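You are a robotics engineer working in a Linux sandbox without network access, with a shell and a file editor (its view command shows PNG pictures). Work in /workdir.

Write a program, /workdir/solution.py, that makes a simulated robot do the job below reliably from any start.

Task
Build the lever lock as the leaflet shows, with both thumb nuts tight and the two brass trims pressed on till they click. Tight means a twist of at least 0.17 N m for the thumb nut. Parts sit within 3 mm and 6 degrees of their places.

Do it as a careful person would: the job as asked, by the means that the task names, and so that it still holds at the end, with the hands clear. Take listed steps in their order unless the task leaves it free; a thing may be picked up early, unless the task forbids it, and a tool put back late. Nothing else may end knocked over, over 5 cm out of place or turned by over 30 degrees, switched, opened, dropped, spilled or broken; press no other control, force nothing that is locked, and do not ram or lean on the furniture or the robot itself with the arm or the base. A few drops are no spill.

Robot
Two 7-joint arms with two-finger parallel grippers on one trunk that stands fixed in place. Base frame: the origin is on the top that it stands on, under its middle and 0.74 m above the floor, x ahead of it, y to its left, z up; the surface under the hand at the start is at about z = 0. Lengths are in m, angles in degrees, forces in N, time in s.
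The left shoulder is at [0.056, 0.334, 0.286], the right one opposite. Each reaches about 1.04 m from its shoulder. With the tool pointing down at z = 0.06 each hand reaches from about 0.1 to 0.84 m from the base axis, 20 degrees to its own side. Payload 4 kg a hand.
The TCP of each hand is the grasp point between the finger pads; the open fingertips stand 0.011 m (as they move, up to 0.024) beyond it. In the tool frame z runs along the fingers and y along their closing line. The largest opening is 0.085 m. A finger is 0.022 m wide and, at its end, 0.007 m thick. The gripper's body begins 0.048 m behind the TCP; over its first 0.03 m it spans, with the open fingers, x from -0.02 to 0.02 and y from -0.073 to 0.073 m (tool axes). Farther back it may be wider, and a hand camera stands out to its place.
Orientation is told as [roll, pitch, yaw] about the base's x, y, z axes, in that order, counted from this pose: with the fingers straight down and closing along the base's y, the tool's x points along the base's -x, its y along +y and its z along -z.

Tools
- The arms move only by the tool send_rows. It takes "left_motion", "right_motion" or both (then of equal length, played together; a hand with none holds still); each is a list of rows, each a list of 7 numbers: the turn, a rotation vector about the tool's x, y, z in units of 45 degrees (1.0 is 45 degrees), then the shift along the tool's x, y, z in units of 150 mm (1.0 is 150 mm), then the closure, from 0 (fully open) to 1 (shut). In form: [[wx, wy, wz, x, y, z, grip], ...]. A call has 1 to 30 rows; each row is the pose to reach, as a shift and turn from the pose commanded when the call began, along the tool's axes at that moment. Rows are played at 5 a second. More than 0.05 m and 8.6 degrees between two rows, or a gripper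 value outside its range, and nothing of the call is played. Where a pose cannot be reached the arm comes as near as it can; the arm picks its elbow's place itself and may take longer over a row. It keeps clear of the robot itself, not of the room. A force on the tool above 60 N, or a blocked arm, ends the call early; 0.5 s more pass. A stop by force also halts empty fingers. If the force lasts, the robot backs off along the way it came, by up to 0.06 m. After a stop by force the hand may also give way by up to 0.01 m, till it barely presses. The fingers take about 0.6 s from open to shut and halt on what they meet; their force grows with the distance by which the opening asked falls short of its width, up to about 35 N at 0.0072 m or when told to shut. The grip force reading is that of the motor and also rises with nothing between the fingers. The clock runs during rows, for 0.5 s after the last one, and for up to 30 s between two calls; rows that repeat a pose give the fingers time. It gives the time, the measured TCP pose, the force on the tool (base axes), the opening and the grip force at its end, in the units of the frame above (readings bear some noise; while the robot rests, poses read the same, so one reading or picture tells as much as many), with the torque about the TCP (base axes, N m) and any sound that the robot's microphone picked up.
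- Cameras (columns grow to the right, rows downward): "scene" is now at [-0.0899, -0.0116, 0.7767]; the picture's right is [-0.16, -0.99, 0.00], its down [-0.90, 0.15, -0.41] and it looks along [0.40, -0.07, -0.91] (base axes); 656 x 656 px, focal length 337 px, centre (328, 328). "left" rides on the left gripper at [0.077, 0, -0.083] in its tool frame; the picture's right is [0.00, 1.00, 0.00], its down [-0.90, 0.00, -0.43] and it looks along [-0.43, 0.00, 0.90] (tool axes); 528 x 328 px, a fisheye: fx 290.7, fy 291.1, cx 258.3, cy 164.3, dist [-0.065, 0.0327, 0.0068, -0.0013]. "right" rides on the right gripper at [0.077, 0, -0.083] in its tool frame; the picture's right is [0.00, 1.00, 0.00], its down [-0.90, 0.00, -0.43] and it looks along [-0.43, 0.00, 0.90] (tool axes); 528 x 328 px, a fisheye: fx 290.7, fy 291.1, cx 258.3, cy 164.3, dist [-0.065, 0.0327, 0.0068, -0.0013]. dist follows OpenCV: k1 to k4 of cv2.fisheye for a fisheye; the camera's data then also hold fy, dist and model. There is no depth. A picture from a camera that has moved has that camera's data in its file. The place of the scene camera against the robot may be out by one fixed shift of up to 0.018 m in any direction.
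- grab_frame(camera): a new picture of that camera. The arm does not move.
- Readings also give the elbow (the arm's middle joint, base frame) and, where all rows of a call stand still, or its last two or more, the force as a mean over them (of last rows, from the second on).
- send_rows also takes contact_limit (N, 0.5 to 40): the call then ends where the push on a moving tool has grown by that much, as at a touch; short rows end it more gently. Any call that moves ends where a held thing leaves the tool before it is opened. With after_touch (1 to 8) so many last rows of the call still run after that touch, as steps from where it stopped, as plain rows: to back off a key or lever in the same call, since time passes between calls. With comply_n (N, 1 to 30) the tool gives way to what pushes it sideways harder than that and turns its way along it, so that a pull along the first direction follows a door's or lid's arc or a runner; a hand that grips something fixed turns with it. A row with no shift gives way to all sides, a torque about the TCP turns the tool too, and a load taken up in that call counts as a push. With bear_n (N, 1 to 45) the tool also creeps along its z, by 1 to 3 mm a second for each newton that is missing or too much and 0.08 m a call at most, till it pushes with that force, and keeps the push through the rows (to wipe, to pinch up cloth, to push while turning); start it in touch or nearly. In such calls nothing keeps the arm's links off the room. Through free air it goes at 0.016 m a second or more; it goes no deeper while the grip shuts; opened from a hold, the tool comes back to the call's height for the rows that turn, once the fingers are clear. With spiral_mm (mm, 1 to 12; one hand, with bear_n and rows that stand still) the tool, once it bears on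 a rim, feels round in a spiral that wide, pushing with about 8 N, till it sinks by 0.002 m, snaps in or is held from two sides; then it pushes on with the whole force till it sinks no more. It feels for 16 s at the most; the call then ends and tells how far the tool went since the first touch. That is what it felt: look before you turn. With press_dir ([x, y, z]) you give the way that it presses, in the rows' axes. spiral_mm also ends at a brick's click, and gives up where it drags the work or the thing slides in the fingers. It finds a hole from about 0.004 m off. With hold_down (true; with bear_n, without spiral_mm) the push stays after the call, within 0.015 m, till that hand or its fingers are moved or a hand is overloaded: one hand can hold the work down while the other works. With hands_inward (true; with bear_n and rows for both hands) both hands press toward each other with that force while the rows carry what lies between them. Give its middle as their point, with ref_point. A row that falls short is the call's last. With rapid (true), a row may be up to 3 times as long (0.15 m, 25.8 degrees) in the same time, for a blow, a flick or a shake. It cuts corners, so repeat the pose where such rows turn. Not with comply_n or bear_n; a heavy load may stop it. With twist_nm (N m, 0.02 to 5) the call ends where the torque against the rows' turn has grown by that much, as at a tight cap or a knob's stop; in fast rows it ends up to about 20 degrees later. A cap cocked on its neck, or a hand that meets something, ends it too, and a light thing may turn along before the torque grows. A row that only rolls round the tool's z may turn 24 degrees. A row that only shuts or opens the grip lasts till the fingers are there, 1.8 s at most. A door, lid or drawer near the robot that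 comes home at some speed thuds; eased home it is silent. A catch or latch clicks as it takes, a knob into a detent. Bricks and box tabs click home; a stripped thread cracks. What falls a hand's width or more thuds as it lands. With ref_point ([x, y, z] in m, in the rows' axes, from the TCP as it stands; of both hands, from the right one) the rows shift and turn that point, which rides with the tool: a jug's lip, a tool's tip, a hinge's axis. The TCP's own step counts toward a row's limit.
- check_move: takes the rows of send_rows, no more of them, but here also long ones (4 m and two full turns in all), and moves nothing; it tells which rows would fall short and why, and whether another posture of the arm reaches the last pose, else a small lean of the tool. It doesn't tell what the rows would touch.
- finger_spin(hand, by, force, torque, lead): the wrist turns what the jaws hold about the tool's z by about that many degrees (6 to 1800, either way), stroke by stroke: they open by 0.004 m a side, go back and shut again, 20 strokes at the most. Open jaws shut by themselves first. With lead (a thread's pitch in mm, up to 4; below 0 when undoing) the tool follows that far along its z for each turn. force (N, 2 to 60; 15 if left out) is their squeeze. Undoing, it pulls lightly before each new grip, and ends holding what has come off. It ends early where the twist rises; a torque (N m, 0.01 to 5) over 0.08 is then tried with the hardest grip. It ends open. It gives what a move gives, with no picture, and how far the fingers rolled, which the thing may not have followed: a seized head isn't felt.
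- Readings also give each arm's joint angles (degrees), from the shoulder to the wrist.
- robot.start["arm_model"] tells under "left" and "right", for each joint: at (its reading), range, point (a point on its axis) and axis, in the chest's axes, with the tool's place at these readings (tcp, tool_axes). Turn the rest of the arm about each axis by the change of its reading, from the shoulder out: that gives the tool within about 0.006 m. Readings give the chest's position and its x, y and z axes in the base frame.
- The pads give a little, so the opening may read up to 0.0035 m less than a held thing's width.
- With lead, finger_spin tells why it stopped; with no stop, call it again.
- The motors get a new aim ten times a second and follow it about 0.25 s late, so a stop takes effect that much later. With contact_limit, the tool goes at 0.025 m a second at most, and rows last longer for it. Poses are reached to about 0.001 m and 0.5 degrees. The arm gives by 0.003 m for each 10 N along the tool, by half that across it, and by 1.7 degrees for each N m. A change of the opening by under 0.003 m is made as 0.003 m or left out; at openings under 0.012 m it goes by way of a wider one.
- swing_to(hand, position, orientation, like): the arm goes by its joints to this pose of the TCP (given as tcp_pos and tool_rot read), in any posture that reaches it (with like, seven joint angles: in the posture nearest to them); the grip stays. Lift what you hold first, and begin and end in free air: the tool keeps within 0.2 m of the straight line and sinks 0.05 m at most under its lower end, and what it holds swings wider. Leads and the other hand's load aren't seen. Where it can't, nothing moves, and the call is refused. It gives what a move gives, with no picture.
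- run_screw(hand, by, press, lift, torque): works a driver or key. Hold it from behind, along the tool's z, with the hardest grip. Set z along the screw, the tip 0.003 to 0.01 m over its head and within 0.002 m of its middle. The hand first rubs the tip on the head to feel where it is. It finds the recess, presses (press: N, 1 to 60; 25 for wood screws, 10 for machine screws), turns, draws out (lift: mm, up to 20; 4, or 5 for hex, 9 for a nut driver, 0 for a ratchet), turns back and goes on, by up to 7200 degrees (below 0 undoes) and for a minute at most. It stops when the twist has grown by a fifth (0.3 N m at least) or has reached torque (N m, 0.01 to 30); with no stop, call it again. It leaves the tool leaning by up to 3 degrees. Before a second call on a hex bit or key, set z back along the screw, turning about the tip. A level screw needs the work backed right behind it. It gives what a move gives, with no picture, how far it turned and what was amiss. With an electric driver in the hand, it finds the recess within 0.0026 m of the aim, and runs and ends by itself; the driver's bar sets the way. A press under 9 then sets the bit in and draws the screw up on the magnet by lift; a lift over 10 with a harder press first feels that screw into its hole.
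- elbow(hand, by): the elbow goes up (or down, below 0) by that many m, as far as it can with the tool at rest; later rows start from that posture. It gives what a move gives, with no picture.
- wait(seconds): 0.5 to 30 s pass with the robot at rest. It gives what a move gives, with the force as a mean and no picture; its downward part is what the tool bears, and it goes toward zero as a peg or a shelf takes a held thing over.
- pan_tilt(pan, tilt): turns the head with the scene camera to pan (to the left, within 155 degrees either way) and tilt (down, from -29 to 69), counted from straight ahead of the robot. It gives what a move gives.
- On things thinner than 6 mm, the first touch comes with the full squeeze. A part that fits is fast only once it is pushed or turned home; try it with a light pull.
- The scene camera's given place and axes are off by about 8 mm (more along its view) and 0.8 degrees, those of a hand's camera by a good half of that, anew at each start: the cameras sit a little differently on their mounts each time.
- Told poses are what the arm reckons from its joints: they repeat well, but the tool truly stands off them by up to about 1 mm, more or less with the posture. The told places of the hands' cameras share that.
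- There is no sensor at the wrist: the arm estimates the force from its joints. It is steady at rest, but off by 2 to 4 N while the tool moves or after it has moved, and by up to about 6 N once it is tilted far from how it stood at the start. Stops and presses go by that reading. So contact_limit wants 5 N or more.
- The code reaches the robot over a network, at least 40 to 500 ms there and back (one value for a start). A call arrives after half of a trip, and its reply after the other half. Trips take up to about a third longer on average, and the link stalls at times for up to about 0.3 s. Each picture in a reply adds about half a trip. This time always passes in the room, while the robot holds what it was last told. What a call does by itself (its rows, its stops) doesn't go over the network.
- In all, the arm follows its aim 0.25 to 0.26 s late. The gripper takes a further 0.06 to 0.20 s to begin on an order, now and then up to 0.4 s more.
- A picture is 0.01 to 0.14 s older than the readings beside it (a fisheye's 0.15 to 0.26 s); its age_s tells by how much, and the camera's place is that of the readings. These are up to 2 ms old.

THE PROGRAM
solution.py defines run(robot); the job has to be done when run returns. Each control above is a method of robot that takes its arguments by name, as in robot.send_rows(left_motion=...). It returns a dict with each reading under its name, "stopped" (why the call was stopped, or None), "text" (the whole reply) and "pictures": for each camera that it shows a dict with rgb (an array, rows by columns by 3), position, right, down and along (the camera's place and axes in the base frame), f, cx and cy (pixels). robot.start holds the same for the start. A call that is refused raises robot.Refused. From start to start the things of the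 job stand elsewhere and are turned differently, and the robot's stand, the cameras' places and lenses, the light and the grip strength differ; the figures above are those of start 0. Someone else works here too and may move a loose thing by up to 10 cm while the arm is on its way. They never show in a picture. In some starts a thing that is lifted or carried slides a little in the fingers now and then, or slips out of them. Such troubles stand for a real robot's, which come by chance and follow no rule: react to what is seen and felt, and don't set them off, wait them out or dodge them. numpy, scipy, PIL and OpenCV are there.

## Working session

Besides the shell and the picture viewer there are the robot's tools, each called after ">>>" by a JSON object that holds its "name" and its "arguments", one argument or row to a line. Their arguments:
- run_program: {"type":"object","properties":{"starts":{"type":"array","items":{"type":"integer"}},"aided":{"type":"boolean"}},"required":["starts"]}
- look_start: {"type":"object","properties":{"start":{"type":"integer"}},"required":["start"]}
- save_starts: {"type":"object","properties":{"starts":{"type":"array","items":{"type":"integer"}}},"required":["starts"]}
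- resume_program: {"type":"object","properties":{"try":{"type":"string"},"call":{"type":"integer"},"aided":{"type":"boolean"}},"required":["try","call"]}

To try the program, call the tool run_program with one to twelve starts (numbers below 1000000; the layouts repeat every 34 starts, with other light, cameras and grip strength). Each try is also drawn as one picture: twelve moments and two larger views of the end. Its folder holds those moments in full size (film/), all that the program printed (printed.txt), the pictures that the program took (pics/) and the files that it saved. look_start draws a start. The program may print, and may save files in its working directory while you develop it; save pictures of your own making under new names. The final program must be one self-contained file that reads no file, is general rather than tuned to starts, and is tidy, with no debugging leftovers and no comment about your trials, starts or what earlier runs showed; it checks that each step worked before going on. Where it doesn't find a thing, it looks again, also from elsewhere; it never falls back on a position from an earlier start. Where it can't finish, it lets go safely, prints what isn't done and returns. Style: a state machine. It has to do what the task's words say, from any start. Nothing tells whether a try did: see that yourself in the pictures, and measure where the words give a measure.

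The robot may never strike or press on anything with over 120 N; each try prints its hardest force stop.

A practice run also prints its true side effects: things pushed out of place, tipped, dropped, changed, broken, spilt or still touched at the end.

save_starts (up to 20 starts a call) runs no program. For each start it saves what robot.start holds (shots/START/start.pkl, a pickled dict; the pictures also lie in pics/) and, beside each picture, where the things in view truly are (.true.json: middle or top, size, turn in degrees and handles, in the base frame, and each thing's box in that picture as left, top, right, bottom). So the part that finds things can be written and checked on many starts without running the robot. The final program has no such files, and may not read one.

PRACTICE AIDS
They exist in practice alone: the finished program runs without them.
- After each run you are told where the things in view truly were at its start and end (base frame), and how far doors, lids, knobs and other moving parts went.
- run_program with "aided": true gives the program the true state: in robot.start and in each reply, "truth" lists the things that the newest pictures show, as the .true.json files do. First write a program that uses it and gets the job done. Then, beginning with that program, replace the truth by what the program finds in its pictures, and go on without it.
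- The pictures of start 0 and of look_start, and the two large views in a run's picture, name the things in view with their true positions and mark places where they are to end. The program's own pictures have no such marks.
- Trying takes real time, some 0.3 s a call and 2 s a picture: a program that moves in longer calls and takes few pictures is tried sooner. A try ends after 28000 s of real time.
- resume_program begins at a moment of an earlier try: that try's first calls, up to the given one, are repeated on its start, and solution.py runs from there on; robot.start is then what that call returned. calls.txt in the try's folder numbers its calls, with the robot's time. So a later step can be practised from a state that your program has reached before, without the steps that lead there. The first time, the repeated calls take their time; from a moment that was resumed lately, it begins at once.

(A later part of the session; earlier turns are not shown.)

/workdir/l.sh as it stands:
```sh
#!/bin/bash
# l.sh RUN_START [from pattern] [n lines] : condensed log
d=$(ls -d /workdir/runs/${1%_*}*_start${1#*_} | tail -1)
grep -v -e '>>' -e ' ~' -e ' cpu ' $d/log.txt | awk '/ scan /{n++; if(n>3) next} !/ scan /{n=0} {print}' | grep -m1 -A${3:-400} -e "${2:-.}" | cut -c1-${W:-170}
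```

```bash
cd /workdir && cat src/50_limb.py src/60_arm.py
```

```text
# ----------------------------------------------------------------------------------------------
# The arms' kinematics, and routes that keep clear of the workplace and the robot
# ----------------------------------------------------------------------------------------------

class Trouble(Exception):
    """A step did not go as planned."""


class NoWay(Trouble):
    """No safe motion was found; nothing has been touched."""


class Slipped(Trouble):
    """The part is no longer between the fingers."""


class Stuck(Exception):
    """The job cannot be finished."""


def tool_at(point, yaw, lean=0.0):
    """A tool pose that points down; a positive lean tips the wrist toward the hand's camera."""
    return planar(*point, yaw) @ turn(y=-lean) @ DOWN


def between(start, end, share):
    pose = start @ turn(*rotation_vector(inverse(start) @ end) * share)
    pose[:3, 3] = start[:3, 3] + (end[:3, 3] - start[:3, 3]) * share
    return pose


def zyz(rotation, flipped=False):
    """Three angles about z, y and z again; `flipped` picks the set whose middle angle is negative."""
    r, sign = rotation, -1 if flipped else 1
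    return np.degrees([np.arctan2(sign * r[1, 2], sign * r[0, 2]), sign * np.arccos(np.clip(r[2, 2], -1, 1)),
                       np.arctan2(sign * r[2, 1], -sign * r[2, 0])])


class Limb:
    """One arm's joints, from the model that the robot tells."""

    def __init__(self, model, chest):
        self.points, self.axes = (np.array(model["point"]) + chest) * 1000, unit(np.array(model["axis"]))
        self.at, self.limit = np.array(model["at"]), np.array(model["range"])[:, 1]
        self.tool = shift(*(np.array(model["tcp"]) + chest) * 1000)
        self.tool[:3, :3] = Rotation.from_matrix(np.array(model["tool_axes"]).T).as_matrix()
        sign = -np.sign(self.axes[0, 2])
        self.signs = np.array([-sign, 1, sign, 1, sign, 1, sign])
        self.shoulder = np.r_[self.points[0, :2], self.points[1, 2]]
        self.upper = abs((self.points[3] - self.points[1]) @ self.axes[2])
        self.fore = abs((self.points[5] - self.points[3]) @ self.axes[4])
        self.hand = abs((self.tool[:3, 3] - self.points[5]) @ self.axes[6])

    def frames(self, joints):
        """Each joint's point and axis, and the tool's pose."""
        motion, points, axes = np.eye(4), [], []
        for point, axis, angle in zip(self.points, self.axes, joints - self.at):
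            points.append(apply(motion, point))
            axes.append(motion[:3, :3] @ axis)
            step = turn(*axis * angle)
            step[:3, 3] = point - step[:3, :3] @ point
            motion = motion @ step
        return np.array(points), np.array(axes), motion @ self.tool

    def bearing(self, point):
        return float(np.degrees(np.arctan2(*(point[:2] - self.shoulder[:2])[::-1])))

    def bend(self, tool):
        """The elbow's angle for this tool pose; 0 or 180 where it is out of reach."""
        span = length(tool[:3, 3] - self.hand * tool[:3, 2] - self.shoulder)
        cosine = (span ** 2 - self.upper ** 2 - self.fore ** 2) / (2 * self.upper * self.fore)
        return float(np.degrees(np.arccos(np.clip(cosine, -1, 1))))

    def sketch(self, tool, swivel=0.0):
        """Rough joint angles for the pose, with the elbow swung aside by `swivel` from straight up."""
        bend = self.bend(tool)
        way = unit(tool[:3, 3] - self.hand * tool[:3, 2] - self.shoulder)
        up = turn(*way * swivel)[:3, :3] @ unit(UP - way * way[2])
        rise = np.arctan2(self.fore * np.sin(np.radians(bend)), self.upper + self.fore * np.cos(np.radians(bend)))
        z, y = np.cos(rise) * way + np.sin(rise) * up, np.cross(up, way)
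        upper = np.c_[np.cross(y, z), y, z]
        shoulder = min(zyz(upper), zyz(upper, flipped=True), key=lambda angles: abs(angles[2]))
        wrist = zyz((upper @ turn(y=bend)[:3, :3]).T @ (tool @ turn(z=180))[:3, :3])
        return np.r_[shoulder, bend, wrist] * self.signs

    def solve(self, joints, tool):
        """The joint angles next to the given ones that reach the pose."""
        for _ in range(3):
            points, axes, now = self.frames(joints)
            slopes = np.r_[np.radians(np.cross(axes, now[:3, 3] - points)).T, 5 * axes.T]
            error = np.r_[tool[:3, 3] - now[:3, 3], 5 * rotation_vector(tool @ inverse(now))]
            joints = joints + slopes.T @ np.linalg.solve(slopes @ slopes.T + 0.01 * np.eye(6), error)
        return joints

    def within(self, joints):
        return bool(np.all(np.abs(joints) <= self.limit - 1) and joints[3] >= 10 and joints[5] >= 10)

    def easy(self, joints):
        """Whether the posture keeps away from the joints' ends and from a straight elbow or wrist."""
        within = np.all(np.abs(joints) <= self.limit - (10, 5, 10, 2.5, 10, 5, 12))
        return bool(within and joints[3] >= 22 and joints[5] >= 14)


# Balls (x, y, z, radius) round the hand, in the tool's axes; the last five stand for the wide open fingers.
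HAND_BALLS = np.array([(0, 0, -260, 48), (0, 0, -210, 45), (0, 0, -160, 43), (0, 0, -115, 42),
                       (58, 22, -155, 30), (58, -22, -155, 30), (80, 0, -100, 22), (-42, 0, -102, 26),
                       (0, 50, -75, 26), (0, -50, -75, 26), (0, 48, -15, 30), (0, -48, -15, 30), (0, 0, 0, 26)])
TRAVEL_HEIGHT, CARRY_HEIGHT = 110, 30
LEAFLET_FOOT, LEAFLET_SLOPE, LEAFLET_TOP, WALL = 242, np.radians(30), 262, 440


def hand_balls(tool, load=NO_LOAD):
    balls = np.r_[HAND_BALLS, load]
    return np.c_[apply(tool, balls[:, :3]), balls[:, 3]]


def arm_balls(limb, joints, load=NO_LOAD):
    """Balls round the upper arm (the first seven), the forearm (the next five), the hand and its load."""
    points, _, tool = limb.frames(joints)
    return np.r_[np.c_[np.linspace(points[1], points[3], 7), np.full(7, 58)],
                 np.c_[np.linspace(points[3], points[5], 6)[1:], np.full(5, 54)], hand_balls(tool, load)]


def ball_gap(first, second):
    return float((cdist(first[:, :3], second[:, :3]) - first[:, 3:] - second[:, 3]).min())


def raised(tool, load=NO_LOAD, height=TRAVEL_HEIGHT + 4):
    """The pose straight above this one from which hand and load pass over all that lies on the bench."""
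    balls = hand_balls(tool, load)
    return shift(z=max(0.0, height - (balls[:, 2] - balls[:, 3]).min())) @ tool


def corner(*gaps):
    """The distance from a corner, given the distances from its faces."""
    return length(np.maximum(np.stack(gaps, -1), 0)) + np.minimum(np.max(gaps, 0), 0)


class Room:
    """What stands round the case (wall, leaflets, the neighbours' kits) and the robot's fixed parts."""

    def __init__(self, case, limbs):
        self.back = inverse(case)
        self.posts = [((0, 0), 24, 900), ((0, 0), 49, 45), ((0, 0), 36, 100), *((limb.shoulder[:2], 50, 335) for limb in limbs)]

    def workplace(self, points):
        """Each point's distance from the workplace's fixed things."""
        x, y, z = np.moveaxis(apply(self.back, points), -1, 0)
        before = (LEAFLET_FOOT - y) * np.cos(LEAFLET_SLOPE) + z * np.sin(LEAFLET_SLOPE)
        beside = np.min([np.abs(x - 2) - 218, 425 - x, x + 620], 0)
        leaflets = corner(np.maximum(before, z - LEAFLET_TOP), beside)
        return np.min([WALL - y, leaflets, corner(410 - x, z - 50), corner(x + 560, z - 130)], 0)

    def robot(self, points):
        """Each point's distance from the arms' feet and from the trunk with its plate and leaning mast."""
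        x, y, z = np.moveaxis(points, -1, 0)
        plate = corner(np.abs(x + 19) - 92, np.abs(y) - 27, np.abs(z - 100) - 7)
        mast = corner(np.hypot(x + 0.28 * (z - 106), y) - 22, 100 - z)
        return np.min([plate, mast, *(corner(length(points[..., :2] - place) - radius, z - top)
                                      for place, radius, top in self.posts)], 0)

    def clearance(self, points):
        """The least distance of these points from the room and the robot's fixed parts as they rise."""
        points = points + np.array([0, 50, 100])[:, None, None] * UP
        return min(self.workplace(points).min(), self.robot(points).min() - 3)

    def aloft(self, tool, load):
        """The pose, this one or straight above it, from which the hand can swing off clear of the workplace."""
        for pose in (shift(z=z) @ tool for z in range(0, 201, 20)):
            balls = hand_balls(pose, load)
            if (self.workplace(balls[:, :3]) - balls[:, 3]).min() > 12:
                return pose
        return tool

    def in_sight(self, eye, points, balls):
        """Which points are hidden from the eye neither by the room nor by the robot."""
        rays = np.linspace(points, eye, 30)[1:-5]
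        gaps = [self.robot(rays), self.workplace(rays), *(length(rays - ball[:3]) - ball[3] for ball in balls)]
        return np.min(gaps, (0, 1)) > 0

    def gap(self, balls):
        """An arm's least distance from the room, the robot's fixed parts and itself."""
        centres, radii = balls[:, :3], balls[:, 3]
        return min((self.workplace(centres) - radii).min(), (self.robot(centres[3:]) - radii[3:]).min(),
                   ball_gap(balls[:5], balls[12:]))

    def stance(self, limb, tools, roomy=False):
        """Postures along the tool poses, taken one after the other; None if there are no easy, clear ones.

        If `roomy`, there must be space to spare, even for wide open fingers."""
        gap, balls = (20, slice(None)) if roomy else (4, slice(-5))
        for swivel in 0, 12, -12, 25, -25, 40, -40:
            if not all(limb.easy(limb.sketch(tool, swivel)) for tool in (tools[-1], tools[0])):
                continue
            path = [limb.solve(limb.sketch(tools[0], swivel), tools[0])]
            for start, end in zip(tools, tools[1:]):
                path += [limb.solve(path[-1], between(start, end, 0.5))]
                path += [limb.solve(path[-1], end)]
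            if all(limb.easy(joints) and self.gap(arm_balls(limb, joints)[balls]) >= gap for joints in path):
                return path
        return None

    def route(self, limb, start, goal, load=NO_LOAD, other=None, effort=2500):
        """Postures to swing through from start to goal, and the balls swept; None if there is no way."""
        def gap(joints):
            balls = arm_balls(limb, joints, load)
            return min(self.gap(balls), np.inf if other is None else ball_gap(balls, other) - 20,
                       (balls[:, 2] - balls[:, 3]).min() - TRAVEL_HEIGHT + 20)

        def leg(a, b):
            return np.linspace(a, b, int(np.abs(b - a).max() / 5) + 3)

        def clear(a, b, least=10):
            return all(gap(joints) >= min(least, *(ends + length(joints - [start, goal]) / 4)) for joints in leg(a, b)[::-1])

        ends = np.array([gap(start), gap(goal)]) - 2
        plain = (way for way in self._detours(limb, start, goal, (200, 340, 480)) if all(clear(*ab, 15) for ab in zip(way, way[1:])))
        way = next(plain, None) or self._explore(limb, start, goal, clear, effort)
        if way is None:
            return None
        return ([joints for ab in zip(way, way[1:]) for joints in self._hops(limb, *ab)],
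                np.concatenate([arm_balls(limb, joints, load) for ab in zip(way, way[1:]) for joints in leg(*ab)]))

    @staticmethod
    def _explore(limb, start, goal, clear, effort):
        """A way of clear legs, found by growing a tree of postures from each end; None if the trees do not meet."""
        random, trees = np.random.default_rng(), ([[start]], [[goal]])
        for count in range(effort):
            point = limb.shoulder + apply(turn(z=random.uniform(0, 360)), random.uniform((80, 0, -130), (480, 0, 280)))
            aim = limb.sketch(tool_at(point, *random.uniform((0, -30), (360, 30))), random.uniform(-50, 50))
            branch = min(trees[count % 2], key=lambda branch: length(branch[-1] - aim))
            step = branch[-1] + (aim - branch[-1]) * min(1, random.uniform(15, 90) / length(aim - branch[-1]))
            if limb.within(step) and clear(branch[-1], step):
                trees[count % 2].append([*branch, step])
                rest = min(trees[1 - count % 2], key=lambda branch: length(branch[-1] - step))
                if clear(rest[-1], step):
                    left, way = [*branch, step, *rest[::-1]][::-1 if count % 2 else 1], [start]
                    while len(left) > 1:
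                        left = left[next((k for k in range(len(left) - 1, 1, -1) if clear(left[0], left[k])), 1):]
                        way.append(left[0])
                    return way
        return None

    def skim(self, limb, start, goal, load, points, relief):
        """Postures a short way apart that take these points of hand and load just over the relief, from above the
        start to above the goal, and the balls swept; None if there is no such way."""
        def gap(joints):
            return min(self.gap(arm_balls(limb, joints, load)[:-len(load) - 5]),
                       8 + self.clearance(apply(limb.frames(joints)[2], points[::9])))

        ends = [gap(joints) - 2 for joints in (start, goal)]
        steepest = max(180 - tilt_of(limb.frames(joints)[2]) for joints in (start, goal)) + 12
        for way in self._detours(limb, start, goal, (90,)):
            legs = [np.linspace(a, b, 4 * int(self._stride(limb, a, b) / 45 + 1) + 1)[1:] for a, b in zip(way, way[1:])]
            path = np.concatenate([[start], *legs])
            tools = np.array([limb.frames(joints)[2] for joints in path])
            if max(180 - tilt_of(tool) for tool in tools) > steepest:
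                continue
            swept = points @ tools[:, :3, :3].transpose(0, 2, 1) + tools[:, None, :3, 3]
            heights = tools[:, 2, 3] + np.maximum(CARRY_HEIGHT - swept[..., 2].min(1), 10 - relief.headroom(swept, 12))
            stops = [limb.solve(path[k], shift(z=heights[max(k - 4, 0):k + 5].max() - tools[k, 2, 3]) @ tools[k])
                     for k in range(0, len(path), 4)]
            if all(limb.within(joints) and gap(joints) >= min(15, *np.add(ends, length(joints - [stops[0], stops[-1]]) / 3))
                   for joints in stops):
                return stops, np.concatenate([arm_balls(limb, joints, load) for joints in stops])
        return None

    @staticmethod
    def _stride(limb, start, goal):
        """About how many mm the hand and its load travel in a swing."""
        tools = [limb.frames(joints)[2] for joints in np.linspace(start, goal, 5)]
        return sum(apart(a, b) @ (1, 1.3) for a, b in zip(tools, tools[1:]))

    @staticmethod
    def tucked(limb, joints, radius, height):
        """The posture with the hand upright at this radius and height, facing the way that these joints do."""
        bearing = np.radians(limb.bearing(limb.frames(joints)[0][5]))
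        point = [*limb.shoulder[:2] + radius * np.array([np.cos(bearing), np.sin(bearing)]), height]
        return np.r_[limb.sketch(tool_at(point, 0))[:6], joints[6]]

    def _detours(self, limb, start, goal, heights):
        """Sequences of postures from start to goal, the shortest first."""
        ways = [[start, goal]]
        radii = [length(limb.frames(joints)[0][5, :2] - limb.shoulder[:2]) for joints in (start, goal)]
        for radius, height in itertools.product((None, 420, 300, 220, 170, 130), heights):
            a, b = (self.tucked(limb, joints, radius or min(own, 620), height) for joints, own in zip((start, goal), radii))
            ways += [start, (a + b) / 2, goal], [start, a, goal], [start, b, goal], [start, a, b, goal]
        return sorted((way for way in ways if all(map(limb.within, way[1:-1]))),
                      key=lambda way: np.abs(np.diff(way, axis=0)).max(1).sum())

    def _hops(self, limb, start, goal):
        """Splits a swing until the tool keeps near the straight line in each part."""
        middle = (start + goal) / 2
        a, b, c = (limb.frames(joints)[2][:3, 3] for joints in (start, middle, goal))
        if length(b - (a + c) / 2) < 120 and b[2] > min(a[2], c[2]) - 25:
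            return [goal]
        return self._hops(limb, start, middle) + self._hops(limb, middle, goal)


# ----------------------------------------------------------------------------------------------
# The robot's controls
# ----------------------------------------------------------------------------------------------

class Arm:
    def __init__(self, cell, side):
        self.cell, self.side = cell, side
        self.limb = Limb(cell.reading["arm_model"][side], np.array(cell.reading["chest position"]))
        self.aim, self.asked_opening = self.tool, WIDE
        self.mount, self.frames = CAMERA_MOUNT, []
        self.load, self.gripped = NO_LOAD, None
        self.lens = self.picture(cell.reading["pictures"][side])

    def read(self, name):
        return np.array(self.cell.reading[f"{self.side}_{name}"], float)

    @property
    def tool(self):
        pose = shift(*self.read("tcp_pos") * 1000)
        pose[:3, :3] = Rotation.from_euler("xyz", self.read("tool_rot"), degrees=True).as_matrix()
        return pose @ DOWN

    @property
    def opening(self):
        return float(self.read("width")) * 1000

    @property
    def joints(self):
        return self.read("joint angles")

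    @property
    def twist(self):
        """The torque round the upright on the hand, in N m: the mean of its reading and of what the arm's give tells."""
        return (self.read("wrist_torque")[2] + yaw_of(self.tool @ inverse(self.aim)) / 1.7) / 2

    @property
    def balls(self):
        return arm_balls(self.limb, self.joints, self.load)

    def play(self, poses, opening=None, **options):
        """Plays one row for each pose, with one opening or one for each; tells why the call was stopped, if it was."""
        openings = np.broadcast_to(self.asked_opening if opening is None else opening, len(poses))
        self.asked_opening = float(openings[-1])
        steps = [inverse(self.aim) @ pose for pose in poses]
        rows = np.c_[[rotation_vector(step) / 45 for step in steps], [step[:3, 3] / 150 for step in steps],
                     np.clip(1 - openings / WIDE, 0, 1)].tolist()
        reply = self.cell.call("send_rows", **{f"{self.side}_motion": rows}, **options)
        stopped = reply["stopped"] or ("out of reach" in reply["text"] and "out of reach")
        if stopped and "row's line" in stopped:
            way = poses[-1][:3, 3] - self.aim[:3, 3]
            self.aim = between(self.aim, poses[-1], (self.tool[:3, 3] - self.aim[:3, 3]) @ way / (way @ way + 1e-9))
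        else:
            self.aim = self.tool if stopped else poses[-1]
        self.check_grip(reply)
        return stopped

    def check_grip(self, reply):
        if self.gripped and ("left the tool" in (reply["stopped"] or "") or self.opening < 2):
            self.load, self.gripped = NO_LOAD, None
            raise Slipped(f"it slipped out of the {self.side} hand")
        if self.gripped and self.opening < self.gripped - 3.5:
            self.gripped = self.opening
            raise Trouble(f"it has turned in the {self.side} hand")

    def move(self, target, opening=None, step=45.0, rest=0, **options):
        """Goes straight to the target, `step` mm a row."""
        start, change = self.aim, inverse(self.aim) @ target
        count = int(max(length(change[:3, 3]) / step, length(rotation_vector(change)) / 8)) + 1
        poses = [between(start, target, (row + 1) / count) for row in range(count)] + [target] * rest
        for first in range(0, len(poses), 30):
            stopped = self.play(poses[first:first + 30], opening, **options)
            if stopped:
                return stopped
        return None

    def feel(self, target, step=1.2):
        """Goes gently toward the target, until something stops it twice; tells whether it got there."""
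        return any(not self.move(target, step=step, contact_limit=6) or length((self.aim - target)[:3, 3]) < 1.5 for _ in range(2))

    def open(self, opening=WIDE):
        self.load, self.gripped = NO_LOAD, None
        if opening != self.asked_opening:
            self.play([self.aim] * 3, opening)

    def close_on(self, width):
        """Shuts the fingers; tells whether they met something of this width."""
        self.play([self.aim] * 3, 0)
        return self.holds(width)

    def holds(self, width):
        return abs(self.opening - width + 0.5) < 2.5

    def swing(self, joints, tool=None, halvings=3):
        """Goes by the joints to this posture. A swing that is refused is made in halves or, if it is short, in rows."""
        tool = self.limb.frames(joints)[2] if tool is None else tool
        angles = Rotation.from_matrix((tool @ DOWN)[:3, :3]).as_euler("xyz", degrees=True)
        try:
            reply = self.cell.call("swing_to", hand=self.side, position=(tool[:3, 3] / 1000).tolist(),
                                   orientation=angles.tolist(), like=joints.tolist())
        except NoWay:
            if np.abs(joints - self.joints).max() > 25 and halvings:
                self.swing((joints + self.joints) / 2, None, halvings - 1)
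                return self.swing(joints, tool, halvings - 1)
            if np.abs(joints - self.joints).max() > 25:
                raise
            stopped = self.move(tool, step=15, contact_limit=15)
        else:
            stopped = reply["stopped"]
            self.aim = self.tool if stopped else tool
            self.check_grip(reply)
        if stopped or length(self.tool[:3, 3] - tool[:3, 3]) > 15:
            raise Trouble(f"the {self.side} arm was stopped on its way")

    def rise(self):
        above = raised(self.aim, self.load)
        above = self.cell.room.aloft(above, self.load) if self.cell.room else above
        if above[2, 3] > self.aim[2, 3] + 3:
            self.move(above, step=25)

    def picture(self, frame):
        """The frame as a picture from this hand; the first ones with open fingers also place the camera."""
        if self.opening > WIDE - 0.6 and len(self.frames) < 8:
            mount, worth = measure_mount([*self.frames, frame], self.mount if self.frames else None)
            if worth > 0.62:
                self.mount, self.frames = mount, [*self.frames, frame]
        picture = Picture(frame, self.side, self.tool, self.opening)
        picture.pose = self.tool @ self.mount
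        return picture

    def look(self):
        time.sleep(0.3)
        picture = self.picture(self.cell.call("grab_frame", camera=self.side)["pictures"][self.side])
        picture.balls = np.r_[self.balls[:12], self.cell.other(self).balls]
        return picture


class Cell:
    """The robot with both arms, in its room."""

    def __init__(self, robot):
        self.robot, self.reading = robot, robot.start
        self.arms = [Arm(self, side) for side in ("left", "right")]
        self.room, self.sounds = None, set()

    def call(self, name, **arguments):
        try:
            reply = getattr(self.robot, name)(**arguments)
        except self.robot.Refused as refusal:
            raise NoWay(f"{name} was refused: {refusal}") from None
        if "left_tcp_pos" in reply:
            self.reading = reply
        self.sounds.update(line[6:].strip() for line in reply["text"].splitlines() if line.startswith("heard:"))
        return reply

    def other(self, arm):
        return self.arms[arm is self.arms[0]]

    def travel(self, arm, tools, roomy=False):
        """Takes the hand to the first pose, in a posture from which it can go straight on to the others."""
        for first in self.room.aloft(tools[0], arm.load), tools[0]:
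            if path := self.room.stance(arm.limb, [first, *tools], roomy):
                break
        else:
            raise NoWay(f"the {arm.side} hand does not reach there")
        arm.rise()
        stops = self.clear_route(arm, path)
        for joints in stops[:-1]:
            arm.swing(joints)
        arm.swing(stops[-1], first)
        if first[2, 3] > tools[0][2, 3]:
            arm.move(tools[0], step=15, contact_limit=12)

    def clear_route(self, arm, path):
        """Postures that lead the arm to the path's start. The other arm makes way, or else is passed where it stands."""
        other, there = self.other(arm), np.concatenate([arm_balls(arm.limb, joints) for joints in path])
        route = self.room.route(arm.limb, arm.joints, path[0], arm.load)
        if route and self.make_way(other, np.r_[route[1], there]):
            return route[0]
        if self.make_way(other, there) or (self.make_way(arm, other.balls[4:] + (0, 0, 0, 60)) and self.make_way(other, there)):
            if route := self.room.route(arm.limb, arm.joints, path[0], arm.load, other.balls):
                return route[0]
        raise NoWay(f"the {arm.side} hand finds no way there")

    def passes(self, arm, tool):
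        """Whether the arm can go straight to this pose from where it is, clear of the room and the other arm."""
        joints = arm.joints
        for share in np.linspace(0.2, 1, 5):
            joints = arm.limb.solve(joints, between(arm.aim, tool, share))
            balls = arm_balls(arm.limb, joints, arm.load)
            if not arm.limb.easy(joints) or min(self.room.gap(balls), ball_gap(balls, self.other(arm).balls) - 15) < 8:
                return False
        return True

    def bring(self, arm, tools, points, things):
        """Like `travel`, for a hand whose load, with these points, is to stay low over the things on the bench."""
        path = self.room.stance(arm.limb, tools)
        ends = np.array([arm.aim[:3, 3], tools[0][:3, 3]])
        relief = Relief(ends.mean(0), things, length(ends[1] - ends[0]) / 2 + 350)
        route = path and self.room.skim(arm.limb, arm.joints, path[0], arm.load, points, relief)
        if not route or not self.make_way(self.other(arm), np.concatenate([route[1], *(arm_balls(arm.limb, joints) for joints in path)])):
            note("high carry")
            return self.travel(arm, [raised(tools[0], arm.load), *tools])
        stops = route[0]
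        arm.move(shift(z=max(0, arm.limb.frames(stops[0])[2][2, 3] - arm.aim[2, 3])) @ arm.aim, step=8)
        for joints in stops[1:]:
            arm.swing(joints)

    def make_way(self, arm, swept):
        """Parks the arm clear of the swept balls, if it is among them; tells whether it is clear now."""
        enough = min(35, ball_gap(arm.balls[:1], swept) - 8)
        if ball_gap(arm.balls, swept) > enough:
            return True
        arm.rise()
        spots = []
        for bearing, radius, height in itertools.product(range(-160, 161, 16), (130, 200, 300, 420, 560), (340, 480)):
            joints = self.room.tucked(arm.limb, np.r_[bearing, 20, 0, 90, 0, 70, arm.joints[6]], radius, height)
            balls = arm_balls(arm.limb, joints, arm.load)
            gap = ball_gap(balls, swept)
            if gap > enough and self.room.gap(balls) > 20 and arm.limb.within(joints):
                behind = any(self.room.gap(arm_balls(arm.limb, share)) < 0 for share in np.linspace(joints, [0, *joints[1:]], 12))
                spots.append((np.abs(joints - arm.joints).max() - 0.4 * min(gap, 250) + 150 * behind, joints))
        spots = [joints for _, joints in sorted(spots, key=lambda spot: spot[0])]
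        for joints, effort in (*zip(spots[:20], itertools.repeat(0)), *zip(spots[:9:4], itertools.repeat(1000))):
            route = self.room.route(arm.limb, arm.joints, joints, arm.load, self.other(arm).balls, effort)
            if route:
                for stop in route[0]:
                    arm.swing(stop)
                return True
        return False

    def stand_back(self, point):
        """Takes each arm away from the point and from the other arm, as far as that can be done."""
        for arm in self.arms:
            with contextlib.suppress(NoWay):
                self.make_way(arm, np.r_[[[*point, 200]], self.other(arm).balls[4:] + (0, 0, 0, 60)])
```

```bash
cd /workdir && cat dev/t_dead.py /tmp/ta.py /tmp/tb.py /tmp/tc.py; cat dev/pk.py; ls /tmp/dead_*; ls runs; ls runs/033_start399 | head -20
```

```text
# a part falls at a random place between where it lay and the case: does the planner get it to its seat?
exec(open('/workdir/dev/fake.py').read())
src=open('/workdir/dev/t_plan.py').read(); exec(src[src.index('KINDS='):src.index("if __name__")])
Arm.picture=lambda s,f: Picture(f,s.side,s.tool,s.opening)
def land(K,T,z=0):
    f=outer_faces(K); d=-T[2,:3]
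    for _ in range(8): d=unit(f[np.argmax(f@d)])
    return planar(*apply(T,K.middle)[:2],z,0)@K.resting(swung(T[:3,:3]@d,-UP)@shift(*-T[:3,3])@T)
def test(k,seed):
  _,b=setup(k); cell=Cell(Fake(k)); pl=Planner(b); rng=np.random.default_rng(k+100*seed)
  for K,G in STEPS:
    old=b.of_kind(K)[:1]; b.loose=[q for q in b.loose if q not in old]
    origin=old[0].middle if old else pl.free_spots(Part(K,np.eye(4)))[rng.integers(12)]
    for _ in range(200):
        s=rng.uniform(0,1)**2; p=origin*(1-s)+b.case[:3,3]*s+rng.normal(0,25,3)
        side=K.rests[0] if rng.uniform()<0.5 else K.sides[rng.integers(len(K.sides))]
        T=land(K,planar(*p[:2],0,rng.uniform(0,360))@K.resting(side)); pts=apply(T,K.shape.points)
        rel=Relief(T[:3,3],b.things()); h=-rel.headroom(pts-(0,0,0))
        if h>0.5:
            T=shift(z=h)@T; pts=apply(T,K.shape.points); low=pts[pts[:,2]<h+0.5]
            if h>9 or np.mean(rel.headroom(low[:,None])<0.6)<0.9: continue
        if b.ours(pts).all() and b.room.workplace(pts).min()>1: break
    else: b.fitted.append((K,G)); continue
    part=Part(K,T,1,strayed=True); b.loose.append(part); out=[]; t0=time.time(); ok=False; pl.tumbled.clear(); worst=0
    for _ in range(6):
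        t1=time.time(); p=pl.plan(cell.arms,[part],b.case@shift(z=K.drop)@G); worst=max(worst,time.time()-t1)
        if not p: out.append('NONE'); break
        out.append(f'{p.arm.side[0]} w{p.width:.0f} {180-tilt_of(p.take.tool):.0f}/{180-tilt_of(p.put.tool):.0f} c{p.cost:.0f}')
        if p.final: ok=True; break
        if K.tilt(p.put.pose)>12: pl.tumbled.append(-p.put.pose[2,:3])
        part.pose=land(K,p.put.pose); out[-1]+=f'>{K.tilt(part.pose):.0f}'
    near=min((cdist(apply(T,K.shape.points[::3])[:,:2],apply(P,S.points[::3])[:,:2]).min() for S,P in b.things(part)))
    print('OK  ' if ok else 'DEAD',k,seed,K.name,'tilt %.0f'%K.tilt(T),'at',apply(inverse(b.case),apply(T,K.middle)).round(),'near %.0f room %.0f'%(near,b.room.clearance(apply(T,K.shape.points))),'%.0fs'%worst,*out,sep=' | ',flush=True)
    if not ok: pickle.dump((k,len(b.fitted),T),open(f'/tmp/dead_{k}_{seed}_{len(b.fitted)}.pkl','wb'))
    b.loose.remove(part); b.fitted.append((K,G))
if __name__=='__main__':
  for k in range('ab'.index(sys.argv[1]),34,2): test(k,int(sys.argv[2]))
src=open('/workdir/dev/t_dead.py').read(); exec(src[:src.index("def test")])
def restore(f):
    k,n,T=pickle.load(open(f,'rb')); _,b=setup(k); cell=Cell(Fake(k)); pl=Planner(b)
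    for K,G in STEPS[:n+1]:
        old=b.of_kind(K)[:1]; b.loose=[q for q in b.loose if q not in old]
    b.fitted=list(STEPS[:n]); K,G=STEPS[n]; part=Part(K,T,1,strayed=True); b.loose.append(part)
    return b,cell,pl,part,K,b.case@shift(z=K.drop)@G
if __name__=='__main__':
  for f in sys.argv[1:]:
    b,cell,pl,part,K,goal=restore(f)
    for _ in range(4):
        t=time.time(); p=pl.plan(cell.arms,[part],goal)
        if not p: print('NONE'); break
        there=pl.site(part,goal,seat=True); d=best_plan(cell.arms,part,pl.site(part,part.pose),there)
        print('%.1fs'%(time.time()-t),p.arm.side,p.final,'cost %.1f'%p.cost,'take',p.take.cost,p.take.opening,'put',p.put.cost,apply(inverse(b.case),apply(p.put.pose,K.middle)),round(yaw_of(p.put.pose)),'| direct',d and (d.arm.side,round(d.cost,1),d.take.cost,d.put.cost,d.take.opening))
        if p.final: break
        part.pose=land(K,p.put.pose)
        print('   moved by landing',apart(part.pose,p.put.pose))
src=open('/tmp/ta.py').read(); exec(src[:src.index("if __name__")])
for f in sys.argv[1:]:
    b,cell,P,part,K,goal=restore(f); arms=cell.arms; print(f,b.case[:2,3],yaw_of(b.case))
    spot=P.free_spots(part)[0]; part.pose=P.stops(part,spot)[0]
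    there=P.site(part,goal,seat=True); H=holds_of(K)
    def desc(h):
        T=H.tools[h]; g=inverse(T)@np.r_[-36,0,4,1]
        return '(%.0f,%s%.0f,a%.1f,d%.1f)'%(180-tilt_of(T),'+-'[int(T[0,2]<0)],T[0,0],g[0],tip_depth(26)-g[2])
    for arm in arms:
        a=[h for h in range(len(H.costs)) if np.isfinite(there.floors[h]) and there.stand(arm,h)]
        print(arm.side,len(a),' seat:',' '.join(desc(h) for h in a)[:900])
    here=P.site(part,part.pose)
    print('bench',' '.join(desc(h) for h in np.flatnonzero(np.isfinite(here.floors)))[:1500])
src=open('/workdir/dev/t_moves.py').read(); exec(src[:src.index("def blind")])
def test(k,rng):
    _,b=setup(k); rob=F(k); cell=Cell(rob); cell.room=b.room; job=Job.__new__(Job); job.cell=cell; job.bench=b; job.planner=Planner(b)
    job.lookout=Lookout(cell); job.tries=collections.Counter(); job.lost=None
    b.fitted=list(STEPS[:-1]); b.loose=[p for p in b.loose if p.kind in (KNOB,*BOARDS)]
    res=[]
    for _ in range(3):
        job.choose(); pl=job.plan
        if pl.final: break
        pl.part.pose=pl.put.pose
    for dy in (0,-30,-15,15,30,44):
        job.plan=pl._replace(held=pl.held@turn(z=dy)); put=job.planner.stand(job.plan,job.seat(b.case),seat=True)
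        if not put: res.append('noput'); continue
        job.plan=job.plan._replace(put=put); arm=job.arm; arm.load=load_of(KNOB,job.plan.held)
        job.carry(); arm.move(put.tool,step=25); LOG.clear(); job.centre(); res.append(LOG[0].split()[1]+'@%.0f'%(180-tilt_of(put.tool))); arm.move(shift(z=60)@put.tool)
    print(k,pl.arm.side,res,flush=True)
for k in range('ab'.index(sys.argv[1]),34,2): test(k,None)
"""tools + loaders for the harness' pickles"""
exec(open('/workdir/dev/tools.py').read())
_n,_s=note,show
exec(open('/workdir/dev/r_dev.py').read())
note,show=_n,_s
_G['robot']=object()
def rundir(r): return sorted(glob.glob(f'/workdir/runs/{r}*'))[-1]
def pic(r,n):
    f=glob.glob(f'{rundir(r)}/p{n:03d}_*.pkl')[0]; p=_load(f); p.name=os.path.basename(f)[:-4]; return p
def states(r):
    """call number -> (job, state name, calls, pics)"""
    out=[]
    for f in glob.glob(f'{rundir(r)}/st/*.pkl'): out.append((float(f[:-4].split('_')[-1]),f))
    return [f for _,f in sorted(out)]
def state_at(r,t):
    return _load(min(states(r),key=lambda f:abs(float(f[:-4].split('_')[-1])-t)))
def raw(p,s=2,box=None):
    return overlay(p,[],s=s,box=box or [0,0,528,328])
/tmp/dead_14_0_7.pkl
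/tmp/dead_16_0_18.pkl
/tmp/dead_16_0_5.pkl
/tmp/dead_16_0_6.pkl
/tmp/dead_16_0_7.pkl
/tmp/dead_16_0_8.pkl
/tmp/dead_16_0_9.pkl
/tmp/dead_22_0_5.pkl
/tmp/dead_22_0_6.pkl
/tmp/dead_22_0_7.pkl
/tmp/dead_22_0_8.pkl
/tmp/dead_22_0_9.pkl
/tmp/dead_26_0_5.pkl
/tmp/dead_26_0_6.pkl
/tmp/dead_26_0_8.pkl
/tmp/dead_26_0_9.pkl
/tmp/dead_2_0_5.pkl
/tmp/dead_2_0_6.pkl
/tmp/dead_30_0_18.pkl
/tmp/dead_32_0_15.pkl
/tmp/dead_3_0_5.pkl
/tmp/dead_3_0_7.pkl
/tmp/dead_3_0_8.pkl
/tmp/dead_3_0_9.pkl
/tmp/dead_7_0_7.pkl
/tmp/dead_7_0_8.pkl
/tmp/dead_7_0_9.pkl
002_start1
004_start0
005_start0
005_start1
006_start0
006_start21
007_start0
007_start21
008_start0
008_start2
008_start33
008_start4
009_start35
009_start37
009_start39
009_start40
009_start41
009_start42
009_start43
009_start44
009_start45
009_start46
009_start47
009_start48
010_start49
010_start50
010_start51
010_start52
010_start53
010_start54
010_start55
010_start56
010_start57
011_start58
011_start59
011_start60
011_start61
011_start62
011_start63
011_start64
011_start65
011_start66
012_start0
013_start28
013_start6
014_start28
014_start6
015_start28
016_start28
017_start28
018_start28
019_start28
020_start28
021_start28
021_start6
022_start2
022_start4
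023_start12
023_start25
023_start28
023_start6
024_start102
024_start104
024_start106
024_start108
024_start115
024_start130
025_start1
025_start11
025_start12
025_start18
025_start25
025_start28
025_start3
025_start6
026_start136
026_start137
026_start138
026_start139
026_start141
026_start143
026_start144
026_start145
026_start146
026_start148
026_start150
026_start152
027_start174
027_start181
027_start187
027_start188
027_start189
027_start190
027_start191
027_start192
027_start193
027_start194
027_start195
027_start196
028_start215
028_start219
028_start229
028_start230
028_start231
028_start233
028_start234
028_start235
028_start236
028_start237
029_start273
029_start278
029_start279
029_start284
029_start285
029_start289
029_start293
029_start295
029_start296
029_start300
030_start306
030_start307
030_start308
030_start309
030_start310
030_start311
030_start314
030_start315
030_start316
030_start319
031_start340
031_start342
031_start344
031_start348
031_start349
031_start350
031_start353
031_start354
031_start356
031_start358
032_start1
032_start12
032_start3
032_start6
033_start377
033_start379
033_start385
033_start389
033_start393
033_start394
033_start396
033_start399
033_start400
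033_start401
aims.txt
calls.txt
film.png
log.txt
o009_align.jpg
o010_inspect.jpg
o012_align.jpg
o013_inspect.jpg
o015_align.jpg
o016_inspect.jpg
o018_align.jpg
o019_align.jpg
o020_align.jpg
o021_align.jpg
o022_align.jpg
o023_align.jpg
o024_align.jpg
o025_align.jpg
o026_align.jpg
o027_align.jpg
```

```bash
cd /workdir && W=220 ./l.sh 033_399 "plan follower" 90; ls runs/033_start399 | grep pkl | sed -n 15,45p | tr '\n' ' '; cat dev/t_flip2.py
```

```text
109 235s plan follower left 0.26 True 0.00 0.00 0.04 0.22 21.80 0.00
113 243s close look 0.67 [-0.43 -1.07 0.00] [0.00 -0.00 -2.99] 0
116 250s down [0.39 -0.49 0.33] 31.80 31.70
117 251s closed 22.30 21.80 [0.00 0.30 0.50]
131 268s held [0.62 0.35 0.37 0.28]
131 268s align 0.56 [0.01 -0.13 0.40] held [-0.92 -0.02 0.36] [0.13 0.22 -0.33]
134 275s insert [0.52 -0.63 2.05] [-1.00 -1.20 0.30]
136 276s held [0.43 0.37 0.33 0.33]
136 276s align 0.59 [-0.13 0.12 0.78] held [0.35 0.03 -0.56] [-0.04 0.22 -0.14]
139 283s insert [0.31 -0.34 1.90] [-0.60 -1.60 2.20]
141 284s held [0.43 0.37 0.32 0.31]
141 284s align 0.57 [0.20 -0.31 0.32] held [0.21 0.02 -0.59] [0.01 0.27 -0.28]
144 291s insert [0.65 -0.34 2.51] [0.00 -0.90 0.40]
146 292s held [0.37 0.33 0.32 0.29]
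146 292s align 0.55 [-0.28 -0.07 0.24] held [0.30 0.00 -0.70] [-0.00 0.30 0.35]
149 299s insert [0.79 -0.99 2.55] [0.50 -2.40 3.20]
151 300s held [0.36 0.31 0.29 0.29]
151 300s align 0.56 [-0.02 -0.27 0.60] held [0.17 -0.03 -0.46] [-0.01 0.20 0.05]
154 306s insert [-0.25 -0.85 1.74] [0.30 -0.80 2.00]
156 308s held [0.35 0.28 0.29 0.25]
156 308s align 0.55 [0.04 -0.24 0.50] held [0.06 -0.08 -0.43] [0.01 0.14 -0.53]
159 314s insert [1.13 -0.66 1.80] [-1.10 -3.10 1.50]
161 316s held [0.36 0.34 0.28 0.31]
161 316s align 0.56 [-0.14 -0.32 0.47] held [0.36 0.02 -0.73] [-0.02 -0.01 0.08]
164 322s insert [0.26 -0.85 6.14] [-2.10 -0.60 0.00]
166 323s held [0.38 0.34 0.26 0.29]
166 323s align 0.58 [0.02 0.07 0.62] held [0.02 -0.03 -0.53] [0.01 0.23 0.20]
169 329s insert [0.17 -0.68 2.80] [-0.40 0.20 -0.70]
171 330s held [0.37 0.34 0.30 0.27]
171 330s align 0.57 [-0.05 0.03 0.56] held [0.38 0.03 -0.73] [0.00 -0.08 0.65]
174 336s insert [0.03 -0.46 6.17] [0.00 0.60 -0.90]
176 337s held [0.37 0.28 0.33 0.32]
176 337s align 0.56 [-0.09 -0.12 0.68] held [0.05 -0.11 -0.61] [-0.03 0.19 1.26]
179 383s insert [-0.06 -0.94 2.77] [-1.00 -0.70 0.00]
180 384s TROUBLE insert it does not go into its place
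188 394s !! swing_to stopped (left hand): the held thing left the tool; the commanded pose is now the measured one []
188 394s TROUBLE carry it slipped out of the left hand
197 406s identify [0.13 0.60 0.30 0.12]
197 406s examined 0.60 [141.77 -174.33 10.97] [10.04 -11.60 -0.04] 180.00 [159.33 180.00]
197 406s plan follower left 13.99 False 48.00 55.00 5.28 5.62 21.80 77.00
202 426s close look 0.56 [0.25 0.18 0.00] [-0.00 -0.00 0.16] 2
205 432s down [0.24 0.10 0.11] 31.80 31.90
206 433s closed 22.30 21.80 [-2.80 -2.30 2.30]
207 434s high carry
208 436s REFUSED swing_to swing_to was refused: it found no way there; nothing moved {'hand': 'left', 'position': [0.332, 0.196, 0.246], 'orientation': [-11.704, 12.663, 170.674], 'like': [27.707, 0.717, -15.41, 121.01, 
219 478s insert [-0.12 0.37 -2.15] [2.80 0.80 3.00]
238 513s identify [0.03 0.65 0.78]
238 513s examined 0.78 [142.60 -174.71 11.14] [39.39 -14.81 -11.45] 179.15 [158.61 179.84]
238 513s plan follower left 17.09 False 55.34 55.00 9.03 5.63 21.80 69.00
245 554s close look 0.77 [-0.25 -0.05 0.00] [-0.00 -0.00 -0.08] 2
248 560s down [-0.17 -0.16 0.10] 46.80 47.30
249 561s closed 20.90 21.80 [-0.60 0.70 0.80]
262 583s insert [0.40 -0.29 2.03] [2.10 -0.50 2.40]
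280 618s identify [0.14 0.76]
280 618s examined 0.76 [79.68 -152.82 11.46] [-23.53 7.08 -10.18] 0.90 [216.75 1.13]
280 618s plan follower left 1.54 True 0.90 0.00 1.31 0.23 21.80 0.00
284 631s close look 0.81 [0.54 -0.24 -0.00] [-0.00 0.00 -0.19] 2
287 636s down [-0.05 0.20 -0.07] 31.80 31.70
288 638s closed 22.30 21.80 [-1.10 -0.20 -0.40]
297 648s held [0.81 0.53 0.53 0.51]
297 648s align 0.69 [-0.18 0.17 0.25] held [0.21 -0.11 -0.36] [-0.03 -0.23 -0.19]
299 656s insert [0.55 0.12 0.60] [-0.40 1.00 5.60]
305 663s sits 1.21 [-0.14 0.42 -0.01] [0.33 0.25 -0.37]
305 663s plan dead bolt right 3.81 True 5.00 5.00 0.52 0.49 28 0.00
310 678s close look 0.77 [1.74 1.63 -0.00] [0.00 0.00 -0.22] 0
313 684s down [-0.13 0.13 -0.20] 38 37.70
314 686s closed 28.10 28 [-1.80 -2.30 -0.30]
324 698s held [0.69 0.38 0.43 0.30]
324 698s align 0.66 [1.17 -0.29 0.36] held [0.21 0.38 0.13] [0.24 -0.29 0.33]
326 706s insert [-0.25 0.37 -0.58] [0.50 -1.60 0.20]
332 712s sits 1.22 [0.73 0.36 -0.71] [-0.15 -0.64 0.51]
332 712s plan red lever left 1.59 True 0.00 0.00 0.12 0.07 26 0.00
338 724s close look 0.82 [-1.66 0.86 0.00] [0.00 0.00 0.26] 0
341 730s down [-0.18 -0.22 -0.27] 36 35.50
342 731s closed 25.90 26 [1.00 0.10 2.60]
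351 740s held [1.04 0.79 0.78 0.76]
351 740s align 0.55 [0.07 -0.38 0.78] held [0.46 0.12 -0.50] [-0.02 -0.47 -0.41]
353 746s insert [0.08 0.36 -1.80] [0.30 -0.90 3.30]
359 753s sits 1.46 [0.00 -0.13 -0.28] [-0.05 -0.12 -1.01]
359 753s plan blue lever left 1.57 True 0.00 0.00 0.10 0.07 26 0.00
363 759s close look 0.84 [-0.46 -0.41 0.00] [-0.00 0.00 0.40] 0
366 765s down [-0.14 -0.20 -0.17] 36 36.50
367 766s closed 25.90 26 [1.50 -1.20 -0.20]
375 775s held [1.07 0.82 0.82 0.77]
375 775s align 0.56 [-0.38 -0.14 0.79] held [0.22 -0.22 -0.53] [0.05 -0.68 0.39]
377 781s insert [-0.13 0.11 -1.68] [2.50 0.50 0.80]
383 787s sits 1.48 [-0.04 0.02 -0.01] [0.05 0.00 -0.17]
383 787s plan yellow lever left 1.61 True 0.00 0.00 0.14 0.07 26 0.00
387 793s close look 0.85 [0.76 -0.01 0.00] [0.00 0.00 -0.03] 0
390 798s down [0.14 0.26 -0.17] 36 36.50
391 800s closed 25.90 26 [-0.30 -1.40 2.40]
p015_align.pkl p016_inspect.pkl p017_approach.pkl p018_align.pkl p019_align.pkl p020_align.pkl p021_align.pkl p022_align.pkl p023_align.pkl p024_align.pkl p025_align.pkl p026_align.pkl p027_align.pkl p028_examine.pkl p029_examine.pkl p030_approach.pkl p031_examine.pkl p032_examine.pkl p033_approach.pkl p034_examine.pkl p035_examine.pkl p036_approach.pkl p037_align.pkl p038_inspect.pkl p039_approach.pkl p040_align.pkl p041_inspect.pkl p042_approach.pkl p043_align.pkl p044_inspect.pkl p045_approach.pkl exec(open('/workdir/dev/pk.py').read())
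D=_load('/tmp/levers.pkl'); ims=[]
from scipy.spatial import cKDTree
for k,(R,t,p,lock) in enumerate(D):
    K=p.kind
    if 25<tilt_of(p.pose)<155: continue
    A=p.pose; B=A@K.turned(x=180)
    B=fit(p.views,K.shape,B,[1,1,0.3,1,1,2],shift(*p.middle),lock); A=fit(p.views,K.shape,A,[1,1,0.3,1,1,2],shift(*p.middle),lock)
    ev=[evidence(p.views,K,T,lock) for T in (A,B)]
    flip=K.turned(x=180); own=cKDTree(apply(flip,K.shape.points)).query(K.shape.points)[0]>0.75
    S=Shape(*K.shape.solids); 
    def dist(T):
        out=[]
        for pic_ in p.views:
            idx,outl=pic_.visible(K.shape,T,lock); idx=idx[own[idx]]
            if len(idx)<5: continue
            px,nm=pic_.normals(apply(T,K.shape.points[idx]),K.shape.tangents[idx]@T[:3,:3].T); o,s=pic_.edges_near(px,nm,1.0)
            out.append(np.mean(np.clip(s/12,0,1)*np.exp(-0.5*(o/0.7)**2)))
        return np.mean(out) if out else np.nan
    print(k,R[:3],R[-3:],int(t),K.name,'tilt %.0f'%tilt_of(A),'ev %.3f %.3f  d=%.3f'%(*ev,ev[0]-ev[1]),' distinct %.2f %.2f'%(dist(A),dist(B)))
    im=overlay(p.views[0],[(K.shape,A)],s=2.6,pad=(60,60),others=lock); cv2.putText(im,str(k),(3,40),0,0.8,(0,255,255),2); ims.append(im)
tile(ims,'v/m.png',8)
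```

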